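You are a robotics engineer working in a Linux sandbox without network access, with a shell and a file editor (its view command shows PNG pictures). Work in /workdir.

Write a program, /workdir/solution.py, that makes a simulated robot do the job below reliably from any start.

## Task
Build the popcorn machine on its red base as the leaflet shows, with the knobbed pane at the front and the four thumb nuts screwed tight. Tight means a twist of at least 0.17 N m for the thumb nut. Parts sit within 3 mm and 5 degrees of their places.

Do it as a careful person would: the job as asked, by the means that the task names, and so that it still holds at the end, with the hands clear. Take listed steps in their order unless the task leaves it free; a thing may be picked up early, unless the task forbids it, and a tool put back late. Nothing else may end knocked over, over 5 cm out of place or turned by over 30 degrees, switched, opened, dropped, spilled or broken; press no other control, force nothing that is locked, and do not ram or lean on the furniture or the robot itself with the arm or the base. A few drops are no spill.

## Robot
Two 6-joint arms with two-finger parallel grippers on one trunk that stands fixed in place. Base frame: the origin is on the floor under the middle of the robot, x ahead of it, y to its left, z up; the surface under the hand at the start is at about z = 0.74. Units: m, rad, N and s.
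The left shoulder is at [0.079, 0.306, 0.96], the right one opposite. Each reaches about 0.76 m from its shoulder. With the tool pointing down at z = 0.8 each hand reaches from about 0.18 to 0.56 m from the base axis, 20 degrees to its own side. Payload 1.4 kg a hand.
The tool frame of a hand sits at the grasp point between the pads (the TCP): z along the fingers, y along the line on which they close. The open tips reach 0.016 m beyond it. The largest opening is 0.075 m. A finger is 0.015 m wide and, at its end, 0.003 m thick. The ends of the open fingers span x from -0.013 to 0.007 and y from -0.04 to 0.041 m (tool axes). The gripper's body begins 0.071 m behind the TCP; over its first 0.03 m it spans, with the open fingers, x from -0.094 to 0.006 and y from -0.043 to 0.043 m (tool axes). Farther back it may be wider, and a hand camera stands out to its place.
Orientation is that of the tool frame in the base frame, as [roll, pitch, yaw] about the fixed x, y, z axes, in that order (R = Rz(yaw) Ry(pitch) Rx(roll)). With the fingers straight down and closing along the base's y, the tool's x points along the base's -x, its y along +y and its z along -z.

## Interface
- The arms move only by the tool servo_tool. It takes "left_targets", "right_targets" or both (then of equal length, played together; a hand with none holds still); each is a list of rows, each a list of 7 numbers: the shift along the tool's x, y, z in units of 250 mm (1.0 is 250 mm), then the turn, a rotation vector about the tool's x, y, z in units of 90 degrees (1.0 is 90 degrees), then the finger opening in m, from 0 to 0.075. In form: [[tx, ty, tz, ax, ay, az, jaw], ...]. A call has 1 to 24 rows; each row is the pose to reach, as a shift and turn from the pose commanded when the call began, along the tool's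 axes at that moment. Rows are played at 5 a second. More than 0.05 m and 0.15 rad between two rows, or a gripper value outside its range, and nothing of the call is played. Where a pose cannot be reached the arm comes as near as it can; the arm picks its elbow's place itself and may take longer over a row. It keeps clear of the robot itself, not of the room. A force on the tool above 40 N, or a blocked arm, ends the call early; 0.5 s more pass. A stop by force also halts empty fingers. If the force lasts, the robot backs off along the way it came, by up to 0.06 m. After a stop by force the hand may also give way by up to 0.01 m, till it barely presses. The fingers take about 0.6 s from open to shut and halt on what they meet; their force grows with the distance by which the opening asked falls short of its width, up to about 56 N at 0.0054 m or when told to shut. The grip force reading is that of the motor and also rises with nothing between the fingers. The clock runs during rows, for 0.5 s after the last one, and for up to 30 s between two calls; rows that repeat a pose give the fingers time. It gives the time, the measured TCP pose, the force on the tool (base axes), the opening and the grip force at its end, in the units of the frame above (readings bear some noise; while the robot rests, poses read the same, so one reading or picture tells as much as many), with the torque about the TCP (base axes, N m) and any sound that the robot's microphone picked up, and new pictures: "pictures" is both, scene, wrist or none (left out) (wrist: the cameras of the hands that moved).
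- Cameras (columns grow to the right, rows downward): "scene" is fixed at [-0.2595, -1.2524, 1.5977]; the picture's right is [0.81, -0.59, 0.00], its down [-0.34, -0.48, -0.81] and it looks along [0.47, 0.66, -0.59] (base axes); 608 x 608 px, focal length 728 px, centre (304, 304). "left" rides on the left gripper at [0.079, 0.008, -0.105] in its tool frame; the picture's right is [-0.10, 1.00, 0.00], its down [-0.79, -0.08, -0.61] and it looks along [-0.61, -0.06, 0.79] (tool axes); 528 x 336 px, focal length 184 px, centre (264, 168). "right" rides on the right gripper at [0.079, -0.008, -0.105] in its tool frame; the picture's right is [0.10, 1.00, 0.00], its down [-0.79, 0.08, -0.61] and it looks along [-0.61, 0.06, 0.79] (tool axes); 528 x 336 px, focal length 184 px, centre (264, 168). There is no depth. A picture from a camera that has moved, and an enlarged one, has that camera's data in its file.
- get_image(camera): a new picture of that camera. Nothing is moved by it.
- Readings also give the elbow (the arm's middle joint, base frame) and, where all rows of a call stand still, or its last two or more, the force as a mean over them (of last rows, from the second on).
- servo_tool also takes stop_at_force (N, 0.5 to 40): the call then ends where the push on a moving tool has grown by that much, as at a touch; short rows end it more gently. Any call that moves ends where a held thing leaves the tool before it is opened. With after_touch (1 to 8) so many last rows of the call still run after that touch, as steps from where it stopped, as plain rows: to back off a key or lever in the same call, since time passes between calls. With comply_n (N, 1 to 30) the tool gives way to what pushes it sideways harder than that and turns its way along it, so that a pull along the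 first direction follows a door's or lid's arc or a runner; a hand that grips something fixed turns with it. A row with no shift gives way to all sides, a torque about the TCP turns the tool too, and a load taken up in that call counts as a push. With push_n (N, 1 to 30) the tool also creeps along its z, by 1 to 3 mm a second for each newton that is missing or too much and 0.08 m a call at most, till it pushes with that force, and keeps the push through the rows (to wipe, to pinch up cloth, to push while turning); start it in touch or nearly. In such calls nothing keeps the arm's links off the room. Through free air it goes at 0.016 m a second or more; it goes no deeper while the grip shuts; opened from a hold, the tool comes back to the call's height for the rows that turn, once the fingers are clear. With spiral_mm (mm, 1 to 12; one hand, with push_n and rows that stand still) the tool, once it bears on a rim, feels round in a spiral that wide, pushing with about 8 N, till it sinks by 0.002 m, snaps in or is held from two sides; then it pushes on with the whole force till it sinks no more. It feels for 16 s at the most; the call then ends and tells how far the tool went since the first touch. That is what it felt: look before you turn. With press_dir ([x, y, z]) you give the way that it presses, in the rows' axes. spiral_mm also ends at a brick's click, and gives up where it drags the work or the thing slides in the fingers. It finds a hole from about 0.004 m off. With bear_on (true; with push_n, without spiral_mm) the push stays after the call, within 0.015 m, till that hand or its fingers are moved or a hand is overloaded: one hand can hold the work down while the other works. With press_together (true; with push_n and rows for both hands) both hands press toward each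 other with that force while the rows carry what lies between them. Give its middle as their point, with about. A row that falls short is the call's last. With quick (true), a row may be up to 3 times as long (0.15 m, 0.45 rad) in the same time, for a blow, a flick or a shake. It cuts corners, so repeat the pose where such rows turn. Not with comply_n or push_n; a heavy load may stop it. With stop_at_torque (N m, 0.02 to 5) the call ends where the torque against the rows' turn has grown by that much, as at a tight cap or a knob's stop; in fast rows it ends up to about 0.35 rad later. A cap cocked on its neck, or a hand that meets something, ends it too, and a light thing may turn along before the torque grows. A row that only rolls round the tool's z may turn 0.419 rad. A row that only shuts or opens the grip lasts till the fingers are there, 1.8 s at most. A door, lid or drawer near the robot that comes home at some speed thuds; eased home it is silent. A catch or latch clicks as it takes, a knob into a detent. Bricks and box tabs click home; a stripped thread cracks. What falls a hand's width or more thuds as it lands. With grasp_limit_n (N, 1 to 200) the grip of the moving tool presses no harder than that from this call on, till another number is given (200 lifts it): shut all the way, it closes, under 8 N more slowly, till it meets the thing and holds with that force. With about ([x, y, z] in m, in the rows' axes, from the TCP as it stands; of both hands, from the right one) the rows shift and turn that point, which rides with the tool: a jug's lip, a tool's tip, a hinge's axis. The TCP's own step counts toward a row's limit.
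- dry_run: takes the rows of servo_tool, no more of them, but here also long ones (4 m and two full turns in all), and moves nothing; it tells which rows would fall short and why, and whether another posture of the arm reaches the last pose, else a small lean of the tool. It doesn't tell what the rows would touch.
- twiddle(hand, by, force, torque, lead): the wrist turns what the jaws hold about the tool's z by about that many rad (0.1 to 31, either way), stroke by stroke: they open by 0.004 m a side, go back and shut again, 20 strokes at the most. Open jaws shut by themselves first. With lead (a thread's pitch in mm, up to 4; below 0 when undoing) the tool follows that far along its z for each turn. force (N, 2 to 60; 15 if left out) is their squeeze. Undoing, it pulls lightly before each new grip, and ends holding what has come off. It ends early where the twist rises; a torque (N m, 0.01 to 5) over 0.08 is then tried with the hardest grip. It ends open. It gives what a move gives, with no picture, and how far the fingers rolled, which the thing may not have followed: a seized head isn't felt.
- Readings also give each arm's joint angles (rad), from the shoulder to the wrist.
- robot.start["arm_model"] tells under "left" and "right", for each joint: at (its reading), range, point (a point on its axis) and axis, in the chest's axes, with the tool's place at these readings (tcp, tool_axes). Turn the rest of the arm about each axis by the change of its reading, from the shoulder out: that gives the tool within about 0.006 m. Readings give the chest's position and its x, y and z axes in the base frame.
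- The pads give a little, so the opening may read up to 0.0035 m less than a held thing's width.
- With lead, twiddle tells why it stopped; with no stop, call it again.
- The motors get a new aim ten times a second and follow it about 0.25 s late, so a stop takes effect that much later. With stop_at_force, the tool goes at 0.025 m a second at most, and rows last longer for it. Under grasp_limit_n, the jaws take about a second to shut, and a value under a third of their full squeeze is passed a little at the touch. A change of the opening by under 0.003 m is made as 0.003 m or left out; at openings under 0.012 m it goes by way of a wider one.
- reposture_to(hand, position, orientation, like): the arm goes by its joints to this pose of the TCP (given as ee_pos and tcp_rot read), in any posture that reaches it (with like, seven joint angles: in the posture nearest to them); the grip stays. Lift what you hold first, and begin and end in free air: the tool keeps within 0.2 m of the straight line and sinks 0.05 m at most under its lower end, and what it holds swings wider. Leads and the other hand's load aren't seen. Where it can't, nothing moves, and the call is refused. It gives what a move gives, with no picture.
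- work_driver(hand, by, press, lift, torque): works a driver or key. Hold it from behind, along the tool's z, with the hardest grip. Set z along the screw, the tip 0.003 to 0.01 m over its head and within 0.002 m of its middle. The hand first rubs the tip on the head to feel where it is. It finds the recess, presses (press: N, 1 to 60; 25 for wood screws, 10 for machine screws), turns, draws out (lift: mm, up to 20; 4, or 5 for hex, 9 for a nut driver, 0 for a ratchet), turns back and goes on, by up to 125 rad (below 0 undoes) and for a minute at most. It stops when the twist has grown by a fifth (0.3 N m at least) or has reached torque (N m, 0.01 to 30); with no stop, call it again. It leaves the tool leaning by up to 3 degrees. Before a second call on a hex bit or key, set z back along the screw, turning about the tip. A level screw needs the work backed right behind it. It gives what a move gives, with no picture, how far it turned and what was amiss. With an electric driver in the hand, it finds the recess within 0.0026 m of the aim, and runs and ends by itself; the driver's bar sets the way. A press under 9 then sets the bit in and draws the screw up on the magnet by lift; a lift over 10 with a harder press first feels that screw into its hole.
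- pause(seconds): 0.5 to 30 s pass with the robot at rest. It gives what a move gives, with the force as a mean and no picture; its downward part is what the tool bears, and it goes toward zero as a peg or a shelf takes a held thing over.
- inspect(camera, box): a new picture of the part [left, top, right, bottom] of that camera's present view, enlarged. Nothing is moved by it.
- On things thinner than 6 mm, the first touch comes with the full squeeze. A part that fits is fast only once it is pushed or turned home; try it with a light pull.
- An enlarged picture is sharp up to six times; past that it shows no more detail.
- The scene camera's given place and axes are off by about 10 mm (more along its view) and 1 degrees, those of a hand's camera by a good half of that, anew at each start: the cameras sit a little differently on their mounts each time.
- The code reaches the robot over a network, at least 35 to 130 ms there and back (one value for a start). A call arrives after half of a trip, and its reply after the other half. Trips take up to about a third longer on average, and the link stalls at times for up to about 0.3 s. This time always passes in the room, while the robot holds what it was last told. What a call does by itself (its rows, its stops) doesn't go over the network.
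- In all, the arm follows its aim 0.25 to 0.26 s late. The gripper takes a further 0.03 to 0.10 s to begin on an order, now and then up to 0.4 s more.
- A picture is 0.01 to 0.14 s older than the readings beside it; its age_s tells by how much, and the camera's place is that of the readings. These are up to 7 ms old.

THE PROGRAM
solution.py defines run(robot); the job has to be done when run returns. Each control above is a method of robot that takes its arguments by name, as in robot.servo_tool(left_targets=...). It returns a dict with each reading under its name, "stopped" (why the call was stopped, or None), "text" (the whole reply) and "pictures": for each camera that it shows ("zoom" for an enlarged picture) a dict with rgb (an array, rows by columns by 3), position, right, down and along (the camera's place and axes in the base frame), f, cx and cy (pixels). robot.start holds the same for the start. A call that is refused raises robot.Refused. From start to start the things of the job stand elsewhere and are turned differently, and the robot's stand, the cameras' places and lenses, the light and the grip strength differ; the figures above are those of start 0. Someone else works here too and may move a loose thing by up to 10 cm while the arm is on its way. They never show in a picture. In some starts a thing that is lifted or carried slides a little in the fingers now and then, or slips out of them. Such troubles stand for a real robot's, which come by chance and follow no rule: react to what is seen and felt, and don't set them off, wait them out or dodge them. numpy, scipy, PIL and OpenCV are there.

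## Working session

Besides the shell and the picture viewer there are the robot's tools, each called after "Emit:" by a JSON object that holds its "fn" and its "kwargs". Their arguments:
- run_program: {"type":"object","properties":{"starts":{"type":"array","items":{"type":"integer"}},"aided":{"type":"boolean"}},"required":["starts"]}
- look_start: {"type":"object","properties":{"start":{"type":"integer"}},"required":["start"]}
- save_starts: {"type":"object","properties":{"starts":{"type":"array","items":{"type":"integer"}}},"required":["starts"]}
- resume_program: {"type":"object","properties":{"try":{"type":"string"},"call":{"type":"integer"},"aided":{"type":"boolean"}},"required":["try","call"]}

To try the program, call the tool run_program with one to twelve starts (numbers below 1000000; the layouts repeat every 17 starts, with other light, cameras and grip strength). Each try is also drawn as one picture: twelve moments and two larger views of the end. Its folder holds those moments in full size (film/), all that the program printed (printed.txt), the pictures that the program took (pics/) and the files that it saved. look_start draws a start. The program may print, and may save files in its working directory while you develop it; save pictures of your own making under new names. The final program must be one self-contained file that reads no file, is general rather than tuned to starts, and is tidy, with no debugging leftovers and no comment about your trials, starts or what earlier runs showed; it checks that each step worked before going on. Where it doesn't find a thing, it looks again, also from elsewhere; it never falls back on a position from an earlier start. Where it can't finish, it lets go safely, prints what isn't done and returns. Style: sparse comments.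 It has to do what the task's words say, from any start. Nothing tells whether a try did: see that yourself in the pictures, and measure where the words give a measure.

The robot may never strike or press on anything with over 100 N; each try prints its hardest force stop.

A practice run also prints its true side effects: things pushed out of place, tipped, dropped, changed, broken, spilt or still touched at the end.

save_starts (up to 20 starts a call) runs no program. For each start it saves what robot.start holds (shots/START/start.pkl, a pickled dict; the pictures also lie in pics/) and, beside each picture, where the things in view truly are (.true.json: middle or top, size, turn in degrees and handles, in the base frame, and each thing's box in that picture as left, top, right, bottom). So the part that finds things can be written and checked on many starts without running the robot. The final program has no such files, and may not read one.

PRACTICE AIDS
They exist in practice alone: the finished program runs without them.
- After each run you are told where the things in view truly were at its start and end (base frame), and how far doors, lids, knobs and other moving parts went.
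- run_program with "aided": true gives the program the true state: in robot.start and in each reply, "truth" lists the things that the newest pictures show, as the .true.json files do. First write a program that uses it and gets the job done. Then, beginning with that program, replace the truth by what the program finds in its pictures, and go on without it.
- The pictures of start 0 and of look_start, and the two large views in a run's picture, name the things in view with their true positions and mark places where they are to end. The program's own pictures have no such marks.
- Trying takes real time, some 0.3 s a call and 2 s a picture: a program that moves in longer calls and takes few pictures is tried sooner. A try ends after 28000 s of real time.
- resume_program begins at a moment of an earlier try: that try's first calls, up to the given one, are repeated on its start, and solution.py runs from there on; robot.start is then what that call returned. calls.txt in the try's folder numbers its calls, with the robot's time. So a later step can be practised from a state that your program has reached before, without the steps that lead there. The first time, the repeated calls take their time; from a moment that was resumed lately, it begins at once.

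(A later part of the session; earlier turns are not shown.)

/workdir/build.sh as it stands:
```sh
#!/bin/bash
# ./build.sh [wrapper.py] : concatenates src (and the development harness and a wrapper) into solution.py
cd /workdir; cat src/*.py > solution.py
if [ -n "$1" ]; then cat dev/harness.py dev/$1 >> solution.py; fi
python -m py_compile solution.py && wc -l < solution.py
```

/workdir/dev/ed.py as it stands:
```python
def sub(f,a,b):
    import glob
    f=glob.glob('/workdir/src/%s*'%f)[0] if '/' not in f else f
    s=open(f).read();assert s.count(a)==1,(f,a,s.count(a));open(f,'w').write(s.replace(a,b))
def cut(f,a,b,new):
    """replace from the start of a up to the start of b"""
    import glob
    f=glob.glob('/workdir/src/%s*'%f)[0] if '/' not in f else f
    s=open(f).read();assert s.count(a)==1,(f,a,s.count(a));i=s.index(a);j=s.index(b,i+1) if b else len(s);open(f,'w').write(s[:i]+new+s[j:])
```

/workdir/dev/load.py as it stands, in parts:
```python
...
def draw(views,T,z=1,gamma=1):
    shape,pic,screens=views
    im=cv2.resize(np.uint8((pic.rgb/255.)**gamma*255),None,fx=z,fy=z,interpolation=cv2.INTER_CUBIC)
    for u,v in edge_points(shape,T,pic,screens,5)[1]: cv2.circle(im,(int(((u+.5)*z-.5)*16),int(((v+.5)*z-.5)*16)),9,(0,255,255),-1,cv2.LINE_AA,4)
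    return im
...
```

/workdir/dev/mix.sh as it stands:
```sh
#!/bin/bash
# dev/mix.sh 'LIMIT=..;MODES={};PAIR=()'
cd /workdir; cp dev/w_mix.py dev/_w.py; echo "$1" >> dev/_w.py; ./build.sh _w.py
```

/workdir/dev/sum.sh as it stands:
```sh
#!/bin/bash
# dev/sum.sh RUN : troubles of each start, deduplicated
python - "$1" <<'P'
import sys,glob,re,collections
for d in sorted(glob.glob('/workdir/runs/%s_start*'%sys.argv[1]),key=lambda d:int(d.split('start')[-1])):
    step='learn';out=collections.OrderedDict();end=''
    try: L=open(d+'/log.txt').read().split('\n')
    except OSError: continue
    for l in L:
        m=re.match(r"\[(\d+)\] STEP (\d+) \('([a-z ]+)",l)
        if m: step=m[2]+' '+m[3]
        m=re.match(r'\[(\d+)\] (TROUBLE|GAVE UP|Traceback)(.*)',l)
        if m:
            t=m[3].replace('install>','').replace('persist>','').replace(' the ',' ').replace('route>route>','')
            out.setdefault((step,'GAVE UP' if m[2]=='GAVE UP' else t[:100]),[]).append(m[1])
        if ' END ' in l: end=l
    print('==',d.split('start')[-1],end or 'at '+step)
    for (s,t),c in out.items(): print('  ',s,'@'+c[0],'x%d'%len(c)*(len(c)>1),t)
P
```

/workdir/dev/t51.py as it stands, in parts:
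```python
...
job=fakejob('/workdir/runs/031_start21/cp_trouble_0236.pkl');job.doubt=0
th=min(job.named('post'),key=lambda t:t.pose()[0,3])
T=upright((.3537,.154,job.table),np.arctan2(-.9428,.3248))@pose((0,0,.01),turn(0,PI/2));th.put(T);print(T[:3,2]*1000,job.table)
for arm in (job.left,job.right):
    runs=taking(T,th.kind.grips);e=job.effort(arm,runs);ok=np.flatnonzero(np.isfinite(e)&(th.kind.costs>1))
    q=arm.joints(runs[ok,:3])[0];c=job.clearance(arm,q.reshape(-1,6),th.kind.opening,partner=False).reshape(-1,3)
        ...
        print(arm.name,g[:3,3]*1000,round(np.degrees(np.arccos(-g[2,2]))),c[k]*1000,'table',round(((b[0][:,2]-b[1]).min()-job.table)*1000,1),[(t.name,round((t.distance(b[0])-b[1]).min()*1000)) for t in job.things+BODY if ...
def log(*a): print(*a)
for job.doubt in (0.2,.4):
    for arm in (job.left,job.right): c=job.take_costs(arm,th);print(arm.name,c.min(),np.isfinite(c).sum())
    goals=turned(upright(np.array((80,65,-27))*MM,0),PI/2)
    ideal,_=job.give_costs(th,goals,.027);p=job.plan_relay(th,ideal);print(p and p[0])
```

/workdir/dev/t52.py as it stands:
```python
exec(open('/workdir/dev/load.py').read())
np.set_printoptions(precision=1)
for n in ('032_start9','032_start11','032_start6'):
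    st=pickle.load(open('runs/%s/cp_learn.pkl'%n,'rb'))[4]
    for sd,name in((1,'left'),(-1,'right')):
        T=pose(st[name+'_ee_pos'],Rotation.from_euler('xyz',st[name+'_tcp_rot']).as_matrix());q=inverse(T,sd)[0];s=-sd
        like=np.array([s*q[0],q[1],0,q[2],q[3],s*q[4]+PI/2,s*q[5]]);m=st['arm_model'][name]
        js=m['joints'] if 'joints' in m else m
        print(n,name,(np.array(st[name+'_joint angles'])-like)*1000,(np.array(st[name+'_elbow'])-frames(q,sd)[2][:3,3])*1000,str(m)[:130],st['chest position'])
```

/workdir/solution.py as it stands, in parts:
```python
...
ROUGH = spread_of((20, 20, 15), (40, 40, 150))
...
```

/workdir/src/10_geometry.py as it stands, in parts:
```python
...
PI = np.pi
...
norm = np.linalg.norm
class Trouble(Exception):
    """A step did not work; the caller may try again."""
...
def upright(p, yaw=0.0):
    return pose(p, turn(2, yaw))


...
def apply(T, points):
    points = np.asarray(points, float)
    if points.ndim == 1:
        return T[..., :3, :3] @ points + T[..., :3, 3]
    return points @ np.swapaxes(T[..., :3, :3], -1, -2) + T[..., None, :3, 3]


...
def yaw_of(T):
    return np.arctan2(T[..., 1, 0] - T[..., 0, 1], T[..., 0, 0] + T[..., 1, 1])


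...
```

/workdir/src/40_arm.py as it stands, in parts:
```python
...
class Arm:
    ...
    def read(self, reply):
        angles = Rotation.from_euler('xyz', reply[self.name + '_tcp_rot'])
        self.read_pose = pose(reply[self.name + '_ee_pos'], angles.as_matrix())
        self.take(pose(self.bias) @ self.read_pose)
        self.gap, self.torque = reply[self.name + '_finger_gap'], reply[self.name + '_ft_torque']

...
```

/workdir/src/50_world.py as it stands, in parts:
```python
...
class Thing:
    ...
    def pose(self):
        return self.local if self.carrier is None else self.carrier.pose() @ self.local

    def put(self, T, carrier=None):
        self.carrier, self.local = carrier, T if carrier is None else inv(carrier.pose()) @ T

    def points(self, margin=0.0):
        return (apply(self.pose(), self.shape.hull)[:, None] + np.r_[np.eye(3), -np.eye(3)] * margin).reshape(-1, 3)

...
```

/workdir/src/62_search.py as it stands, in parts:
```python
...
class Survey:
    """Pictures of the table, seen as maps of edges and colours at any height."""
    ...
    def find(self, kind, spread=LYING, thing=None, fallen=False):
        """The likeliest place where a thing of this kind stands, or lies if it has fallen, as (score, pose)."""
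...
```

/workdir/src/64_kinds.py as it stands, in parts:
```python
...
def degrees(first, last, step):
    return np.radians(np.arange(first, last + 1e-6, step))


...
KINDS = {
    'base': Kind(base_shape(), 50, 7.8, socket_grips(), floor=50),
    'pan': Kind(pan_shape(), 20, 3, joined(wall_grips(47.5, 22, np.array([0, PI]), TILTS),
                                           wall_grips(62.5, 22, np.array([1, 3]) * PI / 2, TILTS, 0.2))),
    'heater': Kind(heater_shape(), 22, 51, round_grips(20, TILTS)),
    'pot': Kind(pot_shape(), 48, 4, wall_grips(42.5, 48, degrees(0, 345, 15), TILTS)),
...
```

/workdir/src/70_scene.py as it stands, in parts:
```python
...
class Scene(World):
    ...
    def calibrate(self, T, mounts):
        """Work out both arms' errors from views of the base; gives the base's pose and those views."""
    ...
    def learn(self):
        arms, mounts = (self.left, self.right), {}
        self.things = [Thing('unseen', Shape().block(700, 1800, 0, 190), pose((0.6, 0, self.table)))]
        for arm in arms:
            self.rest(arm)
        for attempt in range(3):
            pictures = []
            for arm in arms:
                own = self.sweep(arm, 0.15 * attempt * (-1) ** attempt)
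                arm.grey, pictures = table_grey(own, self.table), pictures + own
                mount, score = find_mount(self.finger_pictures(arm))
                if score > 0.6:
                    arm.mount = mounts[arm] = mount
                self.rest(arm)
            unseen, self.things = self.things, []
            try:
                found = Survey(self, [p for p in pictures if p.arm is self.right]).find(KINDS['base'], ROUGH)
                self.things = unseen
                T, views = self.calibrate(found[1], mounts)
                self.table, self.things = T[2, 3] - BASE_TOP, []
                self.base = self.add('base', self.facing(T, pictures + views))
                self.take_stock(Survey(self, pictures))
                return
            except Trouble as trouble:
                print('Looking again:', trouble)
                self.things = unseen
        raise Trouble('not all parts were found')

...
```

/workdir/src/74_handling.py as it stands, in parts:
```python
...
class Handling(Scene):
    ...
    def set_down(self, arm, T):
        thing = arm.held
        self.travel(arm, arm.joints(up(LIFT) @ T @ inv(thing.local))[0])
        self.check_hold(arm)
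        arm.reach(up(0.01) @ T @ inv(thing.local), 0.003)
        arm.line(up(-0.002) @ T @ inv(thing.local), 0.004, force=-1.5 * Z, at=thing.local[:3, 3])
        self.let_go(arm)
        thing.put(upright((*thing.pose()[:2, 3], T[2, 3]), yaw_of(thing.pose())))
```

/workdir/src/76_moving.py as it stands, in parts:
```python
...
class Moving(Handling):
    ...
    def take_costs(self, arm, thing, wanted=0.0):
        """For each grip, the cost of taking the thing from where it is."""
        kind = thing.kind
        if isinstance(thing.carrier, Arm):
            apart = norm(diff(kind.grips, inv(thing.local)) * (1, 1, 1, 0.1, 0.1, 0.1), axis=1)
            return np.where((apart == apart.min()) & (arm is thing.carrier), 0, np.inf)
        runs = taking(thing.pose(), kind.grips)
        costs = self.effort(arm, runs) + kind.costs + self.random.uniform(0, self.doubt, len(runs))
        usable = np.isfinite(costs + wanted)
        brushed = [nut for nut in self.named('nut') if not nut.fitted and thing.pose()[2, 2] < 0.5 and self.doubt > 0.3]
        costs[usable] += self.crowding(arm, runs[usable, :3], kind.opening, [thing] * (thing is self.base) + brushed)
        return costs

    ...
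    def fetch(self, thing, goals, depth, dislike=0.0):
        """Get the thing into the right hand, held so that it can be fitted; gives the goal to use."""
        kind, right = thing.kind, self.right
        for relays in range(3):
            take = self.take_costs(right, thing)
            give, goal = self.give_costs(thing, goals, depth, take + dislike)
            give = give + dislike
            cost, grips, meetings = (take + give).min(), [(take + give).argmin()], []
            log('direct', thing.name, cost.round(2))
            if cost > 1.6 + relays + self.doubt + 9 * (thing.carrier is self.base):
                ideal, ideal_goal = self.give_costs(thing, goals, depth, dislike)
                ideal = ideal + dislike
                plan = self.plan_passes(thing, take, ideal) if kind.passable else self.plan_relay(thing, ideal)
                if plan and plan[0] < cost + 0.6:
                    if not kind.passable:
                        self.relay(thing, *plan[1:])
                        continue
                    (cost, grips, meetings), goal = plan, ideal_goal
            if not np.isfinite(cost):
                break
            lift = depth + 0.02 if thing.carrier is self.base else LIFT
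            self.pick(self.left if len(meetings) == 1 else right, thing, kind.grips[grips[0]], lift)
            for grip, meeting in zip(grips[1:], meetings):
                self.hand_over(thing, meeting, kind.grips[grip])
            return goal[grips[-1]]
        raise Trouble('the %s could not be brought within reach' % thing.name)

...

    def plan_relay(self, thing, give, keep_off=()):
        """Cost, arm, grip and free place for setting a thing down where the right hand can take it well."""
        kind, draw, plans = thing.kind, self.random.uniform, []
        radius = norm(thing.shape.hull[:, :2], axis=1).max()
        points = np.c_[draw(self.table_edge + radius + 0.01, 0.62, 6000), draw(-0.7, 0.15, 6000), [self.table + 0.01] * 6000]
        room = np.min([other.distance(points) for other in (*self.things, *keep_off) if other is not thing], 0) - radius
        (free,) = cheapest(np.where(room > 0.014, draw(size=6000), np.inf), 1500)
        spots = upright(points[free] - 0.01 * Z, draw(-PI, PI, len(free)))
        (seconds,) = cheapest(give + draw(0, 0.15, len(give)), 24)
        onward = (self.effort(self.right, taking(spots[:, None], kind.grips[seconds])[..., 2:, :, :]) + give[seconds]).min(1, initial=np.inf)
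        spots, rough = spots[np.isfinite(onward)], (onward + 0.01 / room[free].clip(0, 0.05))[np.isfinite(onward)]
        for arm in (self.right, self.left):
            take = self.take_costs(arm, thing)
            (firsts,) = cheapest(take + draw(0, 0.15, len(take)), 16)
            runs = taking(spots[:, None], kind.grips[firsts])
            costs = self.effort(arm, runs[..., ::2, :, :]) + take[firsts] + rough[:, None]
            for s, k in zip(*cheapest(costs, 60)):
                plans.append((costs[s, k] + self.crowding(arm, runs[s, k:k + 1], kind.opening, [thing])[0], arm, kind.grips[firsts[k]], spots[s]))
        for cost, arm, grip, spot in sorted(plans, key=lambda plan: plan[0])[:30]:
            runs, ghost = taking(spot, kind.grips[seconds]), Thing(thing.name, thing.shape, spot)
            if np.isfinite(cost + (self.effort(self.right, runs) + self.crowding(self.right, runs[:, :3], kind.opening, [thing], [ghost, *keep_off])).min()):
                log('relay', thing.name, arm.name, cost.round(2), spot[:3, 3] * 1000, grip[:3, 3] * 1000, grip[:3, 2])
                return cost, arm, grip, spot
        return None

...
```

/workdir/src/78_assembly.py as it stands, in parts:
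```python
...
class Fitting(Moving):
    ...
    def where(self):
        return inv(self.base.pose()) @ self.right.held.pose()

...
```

```bash
cd /workdir; python - <<'E'
exec(open('dev/ed.py').read())
sub('76',"""else self.plan_relay(thing, ideal)
""","""else self.plan_relay(thing, ideal)
                if not plan and thing.lies() and kind.fallen is not None:
                    plan = self.plan_relay(thing, np.where((kind.costs > 1) & (kind.grips[:, 2, 2] < -0.45), 0, np.inf), rest=kind.fallen)
""")
sub('76',"def plan_relay(self, thing, give, keep_off=()):","def plan_relay(self, thing, give, keep_off=(), rest=np.eye(4)):")
sub('76',"radius = norm(thing.shape.hull[:, :2], axis=1).max()","radius = norm(apply(rest, thing.shape.hull)[:, :2], axis=1).max()")
sub('76',"draw(-PI, PI, len(free)))\n","draw(-PI, PI, len(free))) @ rest\n")
sub('76',"and thing.pose()[2, 2] < 0.5 and","and thing.lies() and")
sub('50',"    def points(self, margin","    def lies(self):\n        return self.pose()[2, 2] < 0.5\n\n    def points(self, margin")
sub('74',"thing.put(upright((*thing.pose()[:2, 3], T[2, 3]), yaw_of(thing.pose())))","thing.put(pose((thing.pose() - T)[:3, 3] * (1, 1, 0)) @ T)")
sub('70',"""                found = Survey(self, [p for p in pictures if p.arm is self.right]).find(KINDS['base'], ROUGH)
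                self.things = unseen
                T, views = self.calibrate(found[1], mounts)
""","""                T = Survey(self, [p for p in pictures if p.arm is self.right]).find(KINDS['base'], ROUGH)[1]
                self.things = unseen
                if T is None:
                    raise Trouble('the base was not found')
                T, views = self.calibrate(T, mounts)
""")
E
cat >> dev/t51.py <<'E'
job.pick=lambda arm,t,g,*a:print('pick',arm.name,g[:3,3]*1000,round(np.degrees(np.arccos(-g[2,2]))))
job.set_down=lambda arm,T:(th.put(T),print('down',T[:3,2]))
job.fetch(th,goals,.027)
E
python dev/t51.py | tail -12
```

```text
left [ 0.  9. 62.] 80 [ 6.  7. -5.] table 2.5 [('nut', -4), ('nut', -5), ('shoulder', -83)]
left [ 0. 10. 80.] 90 [15.  5. -6.] table 3.5 [('nut', -6), ('shoulder', -83)]
left [ 0.  9. 82.] 80 [ -9. -12.  -8.] table 2.5 [('nut', -7), ('crossbar', 4), ('shoulder', -83)]
left [  0.  10. 100.] 90 [ -1. -13. -14.] table 3.5 [('nut', 1), ('crossbar', -2), ('shoulder', -83)]
left [ 0.  9. 63.] 70 [-16.  -7.  -6.] table 1.7 [('nut', -6), ('nut', -4), ('shoulder', -83)]
left inf 0
right inf 0
None
left 3.443445575217236 2
right inf 0
None
direct post infTraceback (most recent call last):
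  File "/workdir/dev/t51.py", line 19, in <module>
    job.fetch(th,goals,.027)
    ~~~~~~~~~^^^^^^^^^^^^^^^
  File "/workdir/src/76_moving.py", line 76, in fetch
    raise Trouble('the %s could not be brought within reach' % thing.name)
Trouble: the post could not be brought within reach
```

```bash
cd /workdir; python - <<'E'
s=open('dev/t51.py').read()
s=s[:s.index('for arm in (job.left,job.right):\n    runs')]+'''
def log(*a): print(*a)
job.doubt=.4;kind=th.kind
import sys
def tr(fr,ev,arg):
    if fr.f_code.co_name=='plan_relay':
        def loc(fr,ev,arg):
            if ev=='return': L=fr.f_locals;print(len(L['free']),len(L['spots']),len(L['plans']),sorted(p[0] for p in L['plans'])[:4],L['radius'],job.table_edge,[p[3][:3,3]*1000 for p in L['plans'][:5]])
            return loc
        return loc
sys.settrace(tr)
job.plan_relay(th, np.where((kind.costs > 1) & (kind.grips[:, 2, 2] < -0.45), 0, np.inf), rest=kind.fallen)
sys.settrace(None)
for t in job.things: print(t.name,t.pose()[:2,3]*1000,end='; ')
'''
open('dev/t52.py','w').write(s)
E
python dev/t52.py
```

```text
[-945. -326.    0.] 0.7381332840882743
3 1 0 [] 0.09404786015641187 0.22915549220767845 []
base [ 410. -194.]; pane rack [371.  45.]; sign [371.  45.]; knobbed pane [421.  44.]; narrow pane [471.  43.]; narrow pane [521.  43.]; wide pane [571.  42.]; post rack [472. 204.]; post [562. 203.]; post [502. 204.]; post [442. 204.]; post [354. 154.]; leaflet [ 680. -588.]; roof [ 493. -589.]; pan [ 304. -633.]; pot [ 577. -371.]; lid [ 432. -357.]; heater [ 352. -461.]; cup [266. -92.]; stirrer [ 286. -368.]; nut [325.  10.]; nut [283. 111.]; nut [300. 160.]; nut [335. -38.]; 
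```

```bash
cd /workdir; dev/mix.sh 'LIMIT=175;MODES={};SETS={(14,15):dict(TIGHT=.5),(14,16):dict(TIGHT=.8),(14,17):dict(TIGHT=.28)};DROP={(5,6):1}'; (nohup sh -c 'sleep 900; top -b -n 2 -d 20 | grep -A16 "^top" | tail -18 > /workdir/tmp/top.txt' >/dev/null 2>&1 &)
```

```text
2390
```

Emit:
{"fn": "run_program", "kwargs": {"starts": [0,2,5,7,12,14,15,16], "aided": true}}

```text
start 0: the program ran to its end; ended at 3098 s after 1778 calls; force stops 0; side effects: none; picture: runs/033_start0/film.png
truly, at the start (base frame, m): popcorn machine base middle [0.471, -0.227, 0.792], turned -89.0 degrees; steel pan middle [0.291, -0.678, 0.75], turned 122.0 degrees; heater ring middle [0.269, -0.346, 0.751], turned -139.0 degrees; popping pot middle [0.661, -0.219, 0.764], turned -75.0 degrees; brass stirrer middle [0.539, -0.409, 0.757], turned -62.0 degrees; popping pot lid middle [0.398, -0.419, 0.755], turned -101.0 degrees; corner post middle [0.34, 0.155, 0.833], turned -90.0 degrees; corner post middle [0.4, 0.155, 0.833], turned -90.0 degrees; corner post middle [0.46, 0.155, 0.833], turned -90.0 degrees; corner post middle [0.52, 0.155, 0.833], turned -90.0 degrees; wide pane middle [0.53, 0.0, 0.809], turned -90.0 degrees; narrow pane middle [0.48, 0.0, 0.809], turned -90.0 degrees; narrow pane middle [0.43, 0.0, 0.809], turned -90.0 degrees; serving pane middle [0.374, 0.0, 0.809], turned -90.0 degrees; machine roof middle [0.492, -0.61, 0.754], turned -95.0 degrees; popcorn sign middle [0.33, 0.0, 0.784], turned -90.0 degrees
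truly, at the end (base frame, m): popcorn machine base middle [0.392, -0.383, 0.792], turned -153.0 degrees; steel pan middle [0.394, -0.384, 0.796], turned -153.0 degrees; heater ring middle [0.394, -0.386, 0.8], turned -124.0 degrees; popping pot middle [0.394, -0.386, 0.835], turned -148.0 degrees; popping pot lid middle [0.394, -0.387, 0.868], turned -133.0 degrees; corner post middle [0.494, -0.407, 0.849], turned -153.0 degrees; corner post middle [0.435, -0.292, 0.849], turned -153.0 degrees; corner post middle [0.352, -0.48, 0.849], turned -154.0 degrees; corner post middle [0.292, -0.365, 0.849], turned -154.0 degrees; wide pane middle [0.424, -0.443, 0.854], turned -152.0 degrees; narrow pane middle [0.323, -0.423, 0.854], turned 118.0 degrees; narrow pane middle [0.465, -0.349, 0.854], turned 117.0 degrees; serving pane middle [0.361, -0.323, 0.854], turned -153.0 degrees; machine roof middle [0.394, -0.386, 0.934], turned -152.0 degrees; popcorn sign middle [0.389, -0.377, 0.964], turned -153.0 degrees; kernel cup middle [0.411, -0.416, 0.931], turned 110.0 degrees

start 2: the program ran to its end; ended at 2717 s after 1409 calls; force stops 0; side effects: none; picture: runs/033_start2/film.png
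truly, at the start (base frame, m): popcorn machine base middle [0.422, -0.211, 0.792], turned -91.0 degrees; steel pan middle [0.286, -0.591, 0.75], turned -84.0 degrees; heater ring middle [0.267, -0.468, 0.751], turned -114.0 degrees; popping pot middle [0.552, -0.384, 0.764], turned -71.0 degrees; brass stirrer middle [0.255, -0.311, 0.757], turned -132.0 degrees; popping pot lid middle [0.401, -0.384, 0.755], turned -96.0 degrees; corner post middle [0.34, 0.155, 0.833], turned -90.0 degrees; corner post middle [0.4, 0.155, 0.833], turned -90.0 degrees; corner post middle [0.46, 0.155, 0.833], turned -90.0 degrees; corner post middle [0.52, 0.155, 0.833], turned -90.0 degrees; wide pane middle [0.53, 0.0, 0.809], turned -90.0 degrees; narrow pane middle [0.48, 0.0, 0.809], turned -90.0 degrees; narrow pane middle [0.43, 0.0, 0.809], turned -90.0 degrees; serving pane middle [0.374, 0.0, 0.809], turned -90.0 degrees; machine roof middle [0.491, -0.642, 0.754], turned 146.0 degrees; popcorn sign middle [0.33, 0.0, 0.784], turned -90.0 degrees
truly, at the end (base frame, m): popcorn machine base middle [0.399, -0.34, 0.792], turned -141.0 degrees; steel pan middle [0.401, -0.341, 0.796], turned 39.0 degrees; popping pot middle [0.402, -0.342, 0.835], turned -96.0 degrees; popping pot lid middle [0.403, -0.343, 0.868], turned -118.0 degrees; corner post middle [0.504, -0.342, 0.849], turned 127.0 degrees; corner post middle [0.422, -0.241, 0.849], turned -143.0 degrees; corner post middle [0.379, -0.443, 0.849], turned -143.0 degrees; corner post middle [0.298, -0.342, 0.849], turned 127.0 degrees; wide pane middle [0.442, -0.393, 0.854], turned -141.0 degrees; narrow pane middle [0.339, -0.392, 0.854], turned 129.0 degrees; narrow pane middle [0.463, -0.292, 0.854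], turned 129.0 degrees; serving pane middle [0.356, -0.287, 0.854], turned -141.0 degrees; machine roof middle [0.4, -0.343, 0.934], turned -141.0 degrees; popcorn sign middle [0.394, -0.334, 0.964], turned -141.0 degrees; kernel cup middle [0.423, -0.37, 0.931], turned -59.0 degrees; thumb nut middle [0.298, -0.342, 0.936], turned -20.0 degrees

start 5: the program ran to its end; ended at 3082 s after 1735 calls; force stops 0; side effects: none; picture: runs/033_start5/film.png
truly, at the start (base frame, m): popcorn machine base middle [0.529, -0.129, 0.792], turned -83.0 degrees; steel pan middle [0.342, -0.491, 0.75], turned -92.0 degrees; heater ring middle [0.318, -0.335, 0.751], turned 104.0 degrees; popping pot middle [0.635, -0.299, 0.764], turned -178.0 degrees; brass stirrer middle [0.285, -0.148, 0.757], turned -4.0 degrees; popping pot lid middle [0.468, -0.312, 0.755], turned -93.0 degrees; corner post middle [0.39, 0.255, 0.833], turned -90.0 degrees; corner post middle [0.45, 0.255, 0.833], turned -90.0 degrees; corner post middle [0.51, 0.255, 0.833], turned -90.0 degrees; corner post middle [0.57, 0.255, 0.833], turned -90.0 degrees; wide pane middle [0.58, 0.1, 0.809], turned -90.0 degrees; narrow pane middle [0.53, 0.1, 0.809], turned -90.0 degrees; narrow pane middle [0.48, 0.1, 0.809], turned -90.0 degrees; serving pane middle [0.424, 0.1, 0.809], turned -90.0 degrees; machine roof middle [0.562, -0.518, 0.754], turned -64.0 degrees; popcorn sign middle [0.38, 0.1, 0.784], turned -90.0 degrees
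truly, at the end (base frame, m): popcorn machine base middle [0.413, -0.348, 0.792], turned -148.0 degrees; steel pan middle [0.416, -0.351, 0.796], turned -148.0 degrees; popping pot middle [0.415, -0.352, 0.835], turned 135.0 degrees; brass stirrer middle [0.408, -0.356, 0.832], turned -149.0 degrees; popping pot lid middle [0.416, -0.353, 0.868], turned -136.0 degrees; corner post middle [0.517, -0.365, 0.849], turned -150.0 degrees; corner post middle [0.38, -0.448, 0.849], turned 120.0 degrees; corner post middle [0.313, -0.338, 0.849], turned -150.0 degrees; wide pane middle [0.449, -0.406, 0.854], turned -148.0 degrees; narrow pane middle [0.347, -0.393, 0.854], turned 122.0 degrees; narrow pane middle [0.483, -0.309, 0.854], turned 122.0 degrees; serving pane middle [0.378, -0.29, 0.854], turned -148.0 degrees; machine roof middle [0.416, -0.351, 0.934], turned -149.0 degrees; popcorn sign middle [0.412, -0.342, 0.964], turned -149.0 degrees; kernel cup middle [0.436, -0.383, 0.931], turned -161.0 degrees; thumb nut middle [0.313, -0.338, 0.936], turned -4.0 degrees

start 7: the program ran to its end; ended at 3009 s after 1640 calls; force stops 0; side effects: none; picture: runs/033_start7/film.png
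truly, at the start (base frame, m): popcorn machine base middle [0.574, -0.171, 0.792], turned -108.0 degrees; steel pan middle [0.383, -0.592, 0.75], turned 5.0 degrees; heater ring middle [0.351, -0.47, 0.751], turned -53.0 degrees; popping pot middle [0.685, -0.371, 0.764], turned -122.0 degrees; brass stirrer middle [0.353, -0.232, 0.757], turned 79.0 degrees; popping pot lid middle [0.488, -0.381, 0.755], turned -95.0 degrees; corner post middle [0.44, 0.205, 0.833], turned -90.0 degrees; corner post middle [0.5, 0.205, 0.833], turned -90.0 degrees; corner post middle [0.56, 0.205, 0.833], turned -90.0 degrees; corner post middle [0.62, 0.205, 0.833], turned -90.0 degrees; wide pane middle [0.63, 0.05, 0.809], turned -90.0 degrees; narrow pane middle [0.58, 0.05, 0.809], turned -90.0 degrees; narrow pane middle [0.53, 0.05, 0.809], turned -90.0 degrees; serving pane middle [0.474, 0.05, 0.809], turned -90.0 degrees; machine roof middle [0.618, -0.587, 0.754], turned 108.0 degrees; popcorn sign middle [0.43, 0.05, 0.784], turned -90.0 degrees
truly, at the end (base frame, m): popcorn machine base middle [0.421, -0.439, 0.792], turned -156.0 degrees; steel pan middle [0.423, -0.44, 0.796], turned 24.0 degrees; heater ring middle [0.423, -0.441, 0.8], turned -57.0 degrees; popping pot middle [0.423, -0.442, 0.835], turned -154.0 degrees; popping pot lid middle [0.424, -0.442, 0.868], turned -114.0 degrees; corner post middle [0.521, -0.469, 0.849], turned -158.0 degrees; corner post middle [0.47, -0.35, 0.849], turned -158.0 degrees; corner post middle [0.375, -0.533, 0.849], turned 112.0 degrees; corner post middle [0.323, -0.414, 0.849], turned 112.0 degrees; wide pane middle [0.449, -0.501, 0.854], turned -156.0 degrees; narrow pane middle [0.349, -0.473, 0.854],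 turned 114.0 degrees; narrow pane middle [0.496, -0.41, 0.854], turned 114.0 degrees; serving pane middle [0.394, -0.376, 0.854], turned -156.0 degrees; machine roof middle [0.422, -0.442, 0.934], turned -156.0 degrees; popcorn sign middle [0.418, -0.432, 0.964], turned -157.0 degrees; kernel cup middle [0.437, -0.473, 0.931], turned 59.0 degrees

start 12: the program ran to its end; ended at 5115 s after 3153 calls; force stops 0; side effects: none; picture: runs/033_start12/film.png
truly, at the start (base frame, m): popcorn machine base middle [0.577, -0.175, 0.792], turned -75.0 degrees; steel pan middle [0.387, -0.547, 0.75], turned -127.0 degrees; heater ring middle [0.366, -0.096, 0.751], turned 161.0 degrees; popping pot middle [0.642, -0.387, 0.764], turned -58.0 degrees; brass stirrer middle [0.348, -0.388, 0.757], turned -27.0 degrees; popping pot lid middle [0.45, -0.371, 0.755], turned -91.0 degrees; corner post middle [0.44, 0.205, 0.833], turned -90.0 degrees; corner post middle [0.5, 0.205, 0.833], turned -90.0 degrees; corner post middle [0.56, 0.205, 0.833], turned -90.0 degrees; corner post middle [0.62, 0.205, 0.833], turned -90.0 degrees; wide pane middle [0.63, 0.05, 0.809], turned -90.0 degrees; narrow pane middle [0.58, 0.05, 0.809], turned -90.0 degrees; narrow pane middle [0.53, 0.05, 0.809], turned -90.0 degrees; serving pane middle [0.474, 0.05, 0.809], turned -90.0 degrees; machine roof middle [0.6, -0.586, 0.754], turned 10.0 degrees; popcorn sign middle [0.43, 0.05, 0.784], turned -90.0 degrees
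truly, at the end (base frame, m): popcorn machine base middle [0.385, -0.434, 0.792], turned -60.0 degrees; steel pan middle [0.388, -0.433, 0.796], turned -60.0 degrees; heater ring middle [0.388, -0.432, 0.8], turned 162.0 degrees; popping pot middle [0.387, -0.432, 0.835], turned -37.0 degrees; popping pot lid middle [0.386, -0.432, 0.868], turned -48.0 degrees; corner post middle [0.484, -0.469, 0.849], turned -151.0 degrees; corner post middle [0.372, -0.534, 0.849], turned 119.0 degrees; corner post middle [0.403, -0.331, 0.849], turned -60.0 degrees; corner post middle [0.291, -0.397, 0.849], turned 119.0 degrees; wide pane middle [0.444, -0.4, 0.854], turned 121.0 degrees; narrow pane middle [0.581, 0.05, 0.81], turned -90.0 degrees; narrow pane middle [0.512, 0.068, 0.769], turned -90.0 degrees; serving pane middle [0.327, -0.469, 0.854], turned -59.0 degrees; machine roof middle [0.387, -0.433, 0.934], turned -59.0 degrees; popcorn sign middle [0.378, -0.438, 0.964], turned -59.0 degrees; kernel cup middle [0.418, -0.416, 0.931], turned 55.0 degrees

start 14: the program ran to its end; ended at 3716 s after 2597 calls; force stops 0; side effects: pm nut0 is still touched; picture: runs/033_start14/film.png
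truly, at the start (base frame, m): popcorn machine base middle [0.514, -0.173, 0.792], turned -75.0 degrees; steel pan middle [0.334, -0.637, 0.75], turned -73.0 degrees; heater ring middle [0.309, -0.462, 0.751], turned -2.0 degrees; popping pot middle [0.547, -0.381, 0.764], turned -88.0 degrees; brass stirrer middle [0.317, -0.126, 0.757], turned -84.0 degrees; popping pot lid middle [0.339, -0.335, 0.755], turned -86.0 degrees; corner post middle [0.39, 0.205, 0.833], turned -90.0 degrees; corner post middle [0.45, 0.205, 0.833], turned -90.0 degrees; corner post middle [0.51, 0.205, 0.833], turned -90.0 degrees; corner post middle [0.57, 0.205, 0.833], turned -90.0 degrees; wide pane middle [0.58, 0.05, 0.809], turned -90.0 degrees; narrow pane middle [0.53, 0.05, 0.809], turned -90.0 degrees; narrow pane middle [0.48, 0.05, 0.809], turned -90.0 degrees; serving pane middle [0.424, 0.05, 0.809], turned -90.0 degrees; machine roof middle [0.541, -0.587, 0.754], turned -165.0 degrees; popcorn sign middle [0.38, 0.05, 0.784], turned -90.0 degrees
truly, at the end (base frame, m): popcorn machine base middle [0.38, -0.43, 0.792], turned -156.0 degrees; steel pan middle [0.381, -0.431, 0.796], turned -156.0 degrees; popping pot middle [0.381, -0.433, 0.835], turned -165.0 degrees; popping pot lid middle [0.382, -0.434, 0.868], turned -137.0 degrees; corner post middle [0.48, -0.46, 0.849], turned 113.0 degrees; corner post middle [0.427, -0.341, 0.849], turned -156.0 degrees; corner post middle [0.334, -0.524, 0.849], turned 112.0 degrees; corner post middle [0.281, -0.405, 0.849], turned 114.0 degrees; wide pane middle [0.407, -0.493, 0.854], turned -156.0 degrees; narrow pane middle [0.307, -0.465, 0.854], turned 114.0 degrees; narrow pane middle [0.453, -0.401, 0.854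], turned 114.0 degrees; serving pane middle [0.351, -0.368, 0.854], turned -156.0 degrees; machine roof middle [0.379, -0.433, 0.934], turned -156.0 degrees; popcorn sign middle [0.379, 0.05, 0.784], turned -90.0 degrees; kernel cup middle [0.32, -0.223, 0.761], turned -50.0 degrees; thumb nut middle [0.334, -0.524, 0.936], turned -110.0 degrees

start 15: the program ran to its end; ended at 4599 s after 2628 calls; force stops 0; side effects: pm sign is still touched; picture: runs/033_start15/film.png
truly, at the start (base frame, m): popcorn machine base middle [0.467, -0.21, 0.792], turned -98.0 degrees; steel pan middle [0.313, -0.636, 0.75], turned -149.0 degrees; heater ring middle [0.289, -0.413, 0.751], turned 112.0 degrees; popping pot middle [0.569, -0.392, 0.764], turned -72.0 degrees; brass stirrer middle [0.312, -0.162, 0.757], turned -98.0 degrees; popping pot lid middle [0.427, -0.428, 0.755], turned -56.0 degrees; corner post middle [0.39, 0.155, 0.833], turned -90.0 degrees; corner post middle [0.45, 0.155, 0.833], turned -90.0 degrees; corner post middle [0.51, 0.155, 0.833], turned -90.0 degrees; corner post middle [0.57, 0.155, 0.833], turned -90.0 degrees; wide pane middle [0.58, 0.0, 0.809], turned -90.0 degrees; narrow pane middle [0.53, 0.0, 0.809], turned -90.0 degrees; narrow pane middle [0.48, 0.0, 0.809], turned -90.0 degrees; serving pane middle [0.424, 0.0, 0.809], turned -90.0 degrees; machine roof middle [0.512, -0.616, 0.754], turned -92.0 degrees; popcorn sign middle [0.38, 0.0, 0.784], turned -90.0 degrees
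truly, at the end (base frame, m): popcorn machine base middle [0.366, -0.376, 0.792], turned -151.0 degrees; steel pan middle [0.367, -0.377, 0.796], turned -151.0 degrees; heater ring middle [0.368, -0.378, 0.8], turned 115.0 degrees; popping pot middle [0.368, -0.379, 0.835], turned -111.0 degrees; brass stirrer middle [0.36, -0.382, 0.832], turned -152.0 degrees; popping pot lid middle [0.368, -0.38, 0.868], turned -85.0 degrees; corner post middle [0.469, -0.396, 0.849], turned -151.0 degrees; corner post middle [0.406, -0.283, 0.849], turned -61.0 degrees; corner post middle [0.329, -0.474, 0.849], turned -151.0 degrees; corner post middle [0.266, -0.36, 0.849], turned 119.0 degrees; wide pane middle [0.473, -0.525, 0.741], turned -149.0 degrees; narrow pane middle [0.297, -0.417, 0.854], turned 119.0 degrees; narrow pane middle [0.437, -0.34, 0.854], turned 119.0 degrees; serving pane middle [0.332, -0.316, 0.854], turned -151.0 degrees; machine roof middle [0.366, -0.378, 0.934], turned -151.0 degrees; popcorn sign middle [0.2, -0.511, 1.027], turned -58.0 degrees

start 16: the program ran to its end; ended at 3449 s after 1962 calls; force stops 0; side effects: none; picture: runs/033_start16/film.png
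truly, at the start (base frame, m): popcorn machine base middle [0.477, -0.03, 0.792], turned -90.0 degrees; steel pan middle [0.33, -0.478, 0.75], turned -21.0 degrees; heater ring middle [0.305, -0.109, 0.751], turned -96.0 degrees; popping pot middle [0.649, 0.01, 0.764], turned 24.0 degrees; brass stirrer middle [0.446, -0.325, 0.757], turned -82.0 degrees; popping pot lid middle [0.434, -0.218, 0.755], turned -84.0 degrees; corner post middle [0.39, 0.355, 0.833], turned -90.0 degrees; corner post middle [0.45, 0.355, 0.833], turned -90.0 degrees; corner post middle [0.51, 0.355, 0.833], turned -90.0 degrees; corner post middle [0.57, 0.355, 0.833], turned -90.0 degrees; wide pane middle [0.58, 0.2, 0.809], turned -90.0 degrees; narrow pane middle [0.53, 0.2, 0.809], turned -90.0 degrees; narrow pane middle [0.48, 0.2, 0.809], turned -90.0 degrees; serving pane middle [0.424, 0.2, 0.809], turned -90.0 degrees; machine roof middle [0.541, -0.481, 0.754], turned -13.0 degrees; popcorn sign middle [0.38, 0.2, 0.784], turned -90.0 degrees
truly, at the end (base frame, m): popcorn machine base middle [0.309, -0.008, 0.792], turned -94.0 degrees; steel pan middle [0.313, -0.008, 0.796], turned 86.0 degrees; heater ring middle [0.313, -0.008, 0.8], turned -112.0 degrees; popping pot middle [0.312, -0.008, 0.835], turned 55.0 degrees; brass stirrer middle [0.319, -0.005, 0.832], turned 26.0 degrees; popping pot lid middle [0.311, -0.008, 0.868], turned -59.0 degrees; corner post middle [0.383, 0.066, 0.849], turned -95.0 degrees; corner post middle [0.254, 0.076, 0.849], turned -95.0 degrees; corner post middle [0.371, -0.094, 0.849], turned 174.0 degrees; wide pane middle [0.377, -0.013, 0.854], turned -94.0 degrees; narrow pane middle [0.306, -0.089, 0.854], turned 176.0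 degrees; narrow pane middle [0.319, 0.072, 0.854], turned 176.0 degrees; serving pane middle [0.242, -0.003, 0.854], turned -94.0 degrees; machine roof middle [0.313, -0.009, 0.934], turned -94.0 degrees; popcorn sign middle [0.303, -0.007, 0.964], turned -94.0 degrees; kernel cup middle [0.348, -0.012, 0.931], turned -124.0 degrees
```

```bash
cd /workdir; cat tmp/top.txt | head -16 | cut -c1-110; dev/sum.sh 033 | cut -c1-150
```

```text
--
top - 02:51:08 up 11:35,  0 users,  load average: 0.60, 1.66, 1.85
Tasks: 113 total, 3 running, 110 sleep, 0 d-sleep, 0 stopped, 0 zombie
%Cpu(s): 40.2 us,  2.3 sy,  0.0 ni, 53.3 id,  0.0 wa,  0.0 hi,  0.1 si,  4.0 st 
MiB Mem :   3984.7 total,   1715.7 free,   1866.2 used,    698.7 buff/cache     
MiB Swap:      0.0 total,      0.0 free,      0.0 used.   2118.5 avail Mem 

  PID USER      PR  NI    VIRT    RES    SHR S  %CPU  %MEM     TIME+ COMMAND
 9895 agent     20   0  649052 230400  62816 R  21.2   5.6   2:14.83 python3.13
 9839 agent     20   0  679228 260564  62852 S  17.1   6.4   2:05.26 python3.13
 9863 agent     20   0  639824 221204  62864 S  16.7   5.4   1:54.51 python3.13
 9879 agent     20   0  666940 248220  62800 S  16.4   6.1   2:01.89 python3.13
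 9856 agent     20   0  643020 224308  62772 S   7.4   5.5   2:08.15 python3.13
 7816 root      20   0       0      0      0 I   1.3   0.0   1:08.17 kdamond.0
    1 root      10 -10   77264  23424   9968 S   1.3   0.6   3:45.95 process_a+
  444 root      20   0   42712  26752   5648 S   0.6   0.7   2:46.81 python3.13
== 0 [1778] END wall 6777 cpu 398 sim 3098
   1 heater @212   heater did not go in seat:2112
   14 nut @1087   nut missed its stud start_nut:2031
   14 nut @1122   nut could not be held over its place start_nut>hover:1882
   17 nut @1546   nut is not where it was fetch>pick>pick>grasp:1484
== 2 [1409] END wall 5687 cpu 351 sim 2717
   7 post @421   right arm is held back fetch>pick>pick>reach:793
   15 nut @919   nut is not where it was fetch>pick>pick>reach>line>steer>send>send:746
== 5 [1735] END wall 6268 cpu 430 sim 3082
   6 post @446   post is not where it was fetch>relay>pick>grip>send>send:746
   6 post @524   post was not found again refind:2200
   11 wide pane @861 x2  left arm is held back fetch>pick>pick>grasp>reach:793
== 7 [1640] END wall 6167 cpu 384 sim 3008
   0 pan @93   pan is not where it was fetch>pick>pick>grasp:1484
   4 lid @342   right arm is held back keep_in_reach>relay>pick>pick>reach:793
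   9 narrow pane @646   right arm is held back fetch>pick>pick>grasp>reach:793
   9 narrow pane @658   right arm is held back fetch>pick>pick>reach:793
   9 narrow pane @668   narrow pane is not where it was seat>approach>sight:1858
   10 narrow pane @722   left arm is held back fetch>pick>pick>grasp>reach:793
   11 wide pane @801   wide pane is not where it was fetch>pick>pick>grasp:1475
== 12 [3153] END wall 9118 cpu 768 sim 5115
   5 post @389   right arm is held back fetch>pick>pick>reach:793
   7 post @507   post is not where it was fetch>relay>set_down>travel>glide>send>send:746
   9 narrow pane @759 x8  narrow pane did not go in seat:2112
   9 narrow pane @1336  GAVE UP
   9 narrow pane @1343 x2  right arm is held back put_back>set_down>reach:793
   10 narrow pane @1359   narrow pane is not where it was fetch>pick>pick>grasp:1475
   10 narrow pane @1437 x7  narrow pane was not found again refind:2200
   10 narrow pane @1877  GAVE UP
   12 knobbed pane @2022   left arm is held back fetch>hand_over>grasp>reach:793
   14 nut @2187   nut is not where it was start_nut>approach>travel>glide>send>send:746
   16 nut @2485   nut is not where it was fetch>pick>pick>reach>line>steer>send>send:746
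   16 nut @2591   nut could not be held over its place start_nut>hover:1882
   16 nut @2692   nut missed its stud start_nut:2031
   16 nut @2762 x4  nut is not where it was tighten>pinch:2045
   16 nut @2823   nut is not where it was fetch>relay>set_down>travel>glide>send>send:746
   16 nut @2915  GAVE UP
== 14 at 16 nut
   11 wide pane @710   left arm was stopped on its way fetch>hand_over>rest>travel:926
   13 roof @828   roof is not where it was fetch>pick>pick>grasp:1484
   16 nut @1706 x2  nut did not come tight tighten:2088
   16 nut @2598   (most recent call last):
== 15 at 19 sign
   7 post @412   right arm is held back fetch>pick>pick>reach:793
   11 wide pane @745 x4  wide pane did not go in seat:2112
   11 wide pane @1222   wide pane is not where it was sits>sight:1858
   11 wide pane @1302 x3  wide pane was not found again refind:2200
   11 wide pane @1452  GAVE UP
   17 nut @2099   nut missed its stud start_nut:2031
   17 nut @2110 x3  right arm is held back start_nut>approach>hover>reach:793
   17 nut @2144   nut is not where it was start_nut>approach>travel>glide>send>send:746
   17 nut @2223 x3  nut could not be brought within reach fetch:1610
   17 nut @2225  GAVE UP
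   18 cup @2237 x2  right arm is held back fetch>pick>pick>grasp>reach:793
   18 cup @2274 x3  base is not where it was seat>approach>hover>sight:1858
   18 cup @2450   cup did not go in seat:2112
   18 cup @2461 x2  right arm is held back seat>approach>hover>reach:793
   18 cup @2471  GAVE UP
   19 sign @2539 x3  base is not where it was seat>approach>hover>sight:1858
   19 sign @2554   sign is not where it was seat>approach>sight:1858
   19 sign @2585 x2  base is not where it was seat>approach>sight:1858
   19 sign @2629   (most recent call last):
== 16 [1962] END wall 6602 cpu 439 sim 3449
   1 heater @317 x2  base could not be drawn nearer bring_base:1792
   11 wide pane @1047   right arm is held back fetch>pick>pick>reach:793
   13 roof @1247   roof could not be held over its place seat>hover:1882
```

```bash
cd /workdir; for r in 032 033; do for d in runs/${r}_start*; do echo "$d $(head -1 $d/log.txt) $(stat -c %y $d/log.txt | cut -c12-19) $(grep -E 'STEP 14' $d/log.txt | sed 's/.*wall/wall/')"; done; done; grep -h "heard" runs/033_start*/log.txt | sed 's/.*heard//' | sort | uniq -c; grep -n "crack" runs/033*/log.txt | head; for s in 0 2 5 7 12 14 15 16; do grep -h "turns" runs/033_start$s/log.txt | awk '{printf "%s %.1f %s | ",$1,$3,$4}'; echo; done
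```

```text
runs/032_start10 [0] START 00:07:15 02:07:10 wall 2126 cpu 280 sim 1530
runs/032_start11 [0] START 00:06:59 01:54:30 
runs/032_start13 [0] START 00:06:59 02:04:06 wall 3320 cpu 370 sim 2137
runs/032_start6 [0] START 00:07:15 00:48:00 
runs/032_start8 [0] START 00:07:00 01:56:15 wall 1968 cpu 221 sim 1348
runs/032_start9 [0] START 00:06:59 01:51:22 wall 2185 cpu 266 sim 1437
runs/033_start0 [0] START 02:36:07 04:29:04 wall 2900 cpu 321 sim 1528
runs/033_start12 [0] START 02:36:05 05:08:03 wall 5105 cpu 616 sim 3180
runs/033_start14 [0] START 02:36:22 05:31:24 wall 2450 cpu 290 sim 1416
runs/033_start15 [0] START 02:36:24 05:31:29 wall 4945 cpu 557 sim 2442
runs/033_start16 [0] START 02:36:08 04:26:10 wall 2942 cpu 365 sim 1967
runs/033_start2 [0] START 02:36:23 04:11:10 wall 2109 cpu 290 sim 1276
runs/033_start5 [0] START 02:36:24 04:20:53 wall 2718 cpu 368 sim 1692
runs/033_start7 [0] START 02:36:07 04:18:54 wall 2704 cpu 337 sim 1651
      4 ': 'thud'}
[1248] 6.2 True | [1392] 6.1 True | [1538] 6.4 True | [1687] 6.2 True | 
[906] 6.1 True | [1047] 6.2 True | [1185] 6.4 True | [1321] 6.2 True | 
[1236] 6.1 True | [1369] 6.1 True | [1501] 6.2 True | [1645] 6.2 True | 
[1163] 6.2 True | [1293] 6.2 True | [1428] 6.2 True | [1550] 6.3 True | 
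[2331] 6.3 True | [2453] 6.1 True | [3049] 6.2 True | 
[1052] 6.2 True | [1222] 6.2 True | [1705] 7.8 False | [2322] 10.6 False | 
[1715] 6.1 True | [1844] 6.1 True | [1967] 6.1 True | 
[1413] 6.1 True | [1549] 6.1 True | [1701] 6.4 True | [1863] 6.2 True | 
```

View /workdir/runs/033_start0/after_19.jpg

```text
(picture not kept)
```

```bash
cd /workdir; grep "wring" runs/033_start14/log.txt | awk -F'[][]' '$2>1222' | awk '{print $5}' | sort -n | tail -3 | tr '\n' ' '; echo; cat dev/w.sh; dev/w.sh 033_start12 680 760 150 | grep -v "   fit\|sight\|view" | awk '!/catch/ || NR%2==0' | head -70
```

```text
0.75 0.76 0.78 
#!/bin/bash
# dev/w.sh RUNDIR from to : log lines between two calls
awk -v a=$2 -v b=$3 '{n=substr($1,2,length($1)-2)+0; if(substr($1,1,1)=="[" && n>=a && n<=b) print}' /workdir/runs/$1*/log.txt | cut -c1-${4:-150}
[685]    leans []
[685] PLACED post [ -0.1  -0.2   2.1 -10.3 -11.  -13.1] 0.68
[687] CHECKPOINT 8 time 1066
[688] TRUTH 8 [('pan', [1.0, 0.0, 6.0], 0), ('heater', [-0.0, 1.0, 10.0], 0), ('pot', [-1.0, -0.0, 45.0], 0), ('stirrer', [-5.0, 7.0, 42.0], 0), ('lid
[688] STEP 9 ('narrow pane',) wall 1532 cpu 185 sim 1066
[688] direct narrow pane 1.81
[688] pass 2.66 [(29, array([330. ,  70. , 903.7]), array([-47.,   0., 119.]), array([ 0.9,  0. , -0.5]), array([ 15.7,   0. , 119. ]), array([-0.8,  
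[696] gap narrow pane 2.1
[706]    leans [array([ 0.9, -0.2]), array([-0.3,  0.7])]
[712]    leans [array([ 0.8, -1. ]), array([-1.4,  1.3])]
[712] hover [  3.3  -2.2  -2.  -10.3  -9.   -7. ]
[717]    leans [array([ 1.2, -1.5]), array([-1.8,  1.3])]
[717] hover [ 0.1 -0.1  0.4 -4.  -7.7 -4.3]
[718]   catch 0.2 4.0 [4.  2.9 0.9] [ 0.2  0.3 -1.4]
[720]   catch 0.7 7.2 [7.2 0.8 0.9] [-0.7 -0.9 -0.7]
[727]    leans [array([ 1.9, -0.8]), array([-2.1,  1.1])]
[727] hover [-0.9  0.5  1.2  0.6 -4.  -4.7]
[728]   catch 0.2 -2.4 [2.4 2.1 0.6] [ 0.9  0.2 -2.1]
[730]   catch 0.7 0.3 [-0.3  1.5  0.8] [ 0.3  0.9 -3.3]
[732]   catch 1.3 1.2 [-1.2  2.4  0.6] [-1.3  1.1 -3.1]
[734]   catch 1.9 12.5 [-12.5   1.1   0.4] [-1.2  1.2 -2.8]
[740]    leans [array([ 2.1, -0.8]), array([-2.1,  1.3])]
[740] hover [ 0.7  0.3 -0.2 -4.3 -9.7  1.6]
[742]   catch 0.4 1.9 [1.9 1.  1.3] [ 0.2 -0.5 -1.8]
[744]   catch 1.0 9.4 [9.4 0.9 1.5] [ 0.6 -1.2 -1.8]
[750]    leans [array([ 2.2, -0.8]), array([-2. ,  1.3])]
[750] hover [ 0.2  0.9  2.1 -0.9  1.   1.4]
[752]   catch 0.4 -1.1 [1.1 1.4 1.7] [-0.2  0.3 -2.4]
[754]   catch 1.0 -0.5 [0.5 2.1 1.8] [-0.2  0.7 -3.4]
[756]   catch 1.6 4.8 [-4.8  3.8  2.3] [-1.1  0.9 -3.1]
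[759] CHECKPOINT trouble_0759 time 1199
[759] TROUBLE the narrow pane did not go in persist>install>seat:2112
[760] direct narrow pane 0.82
```

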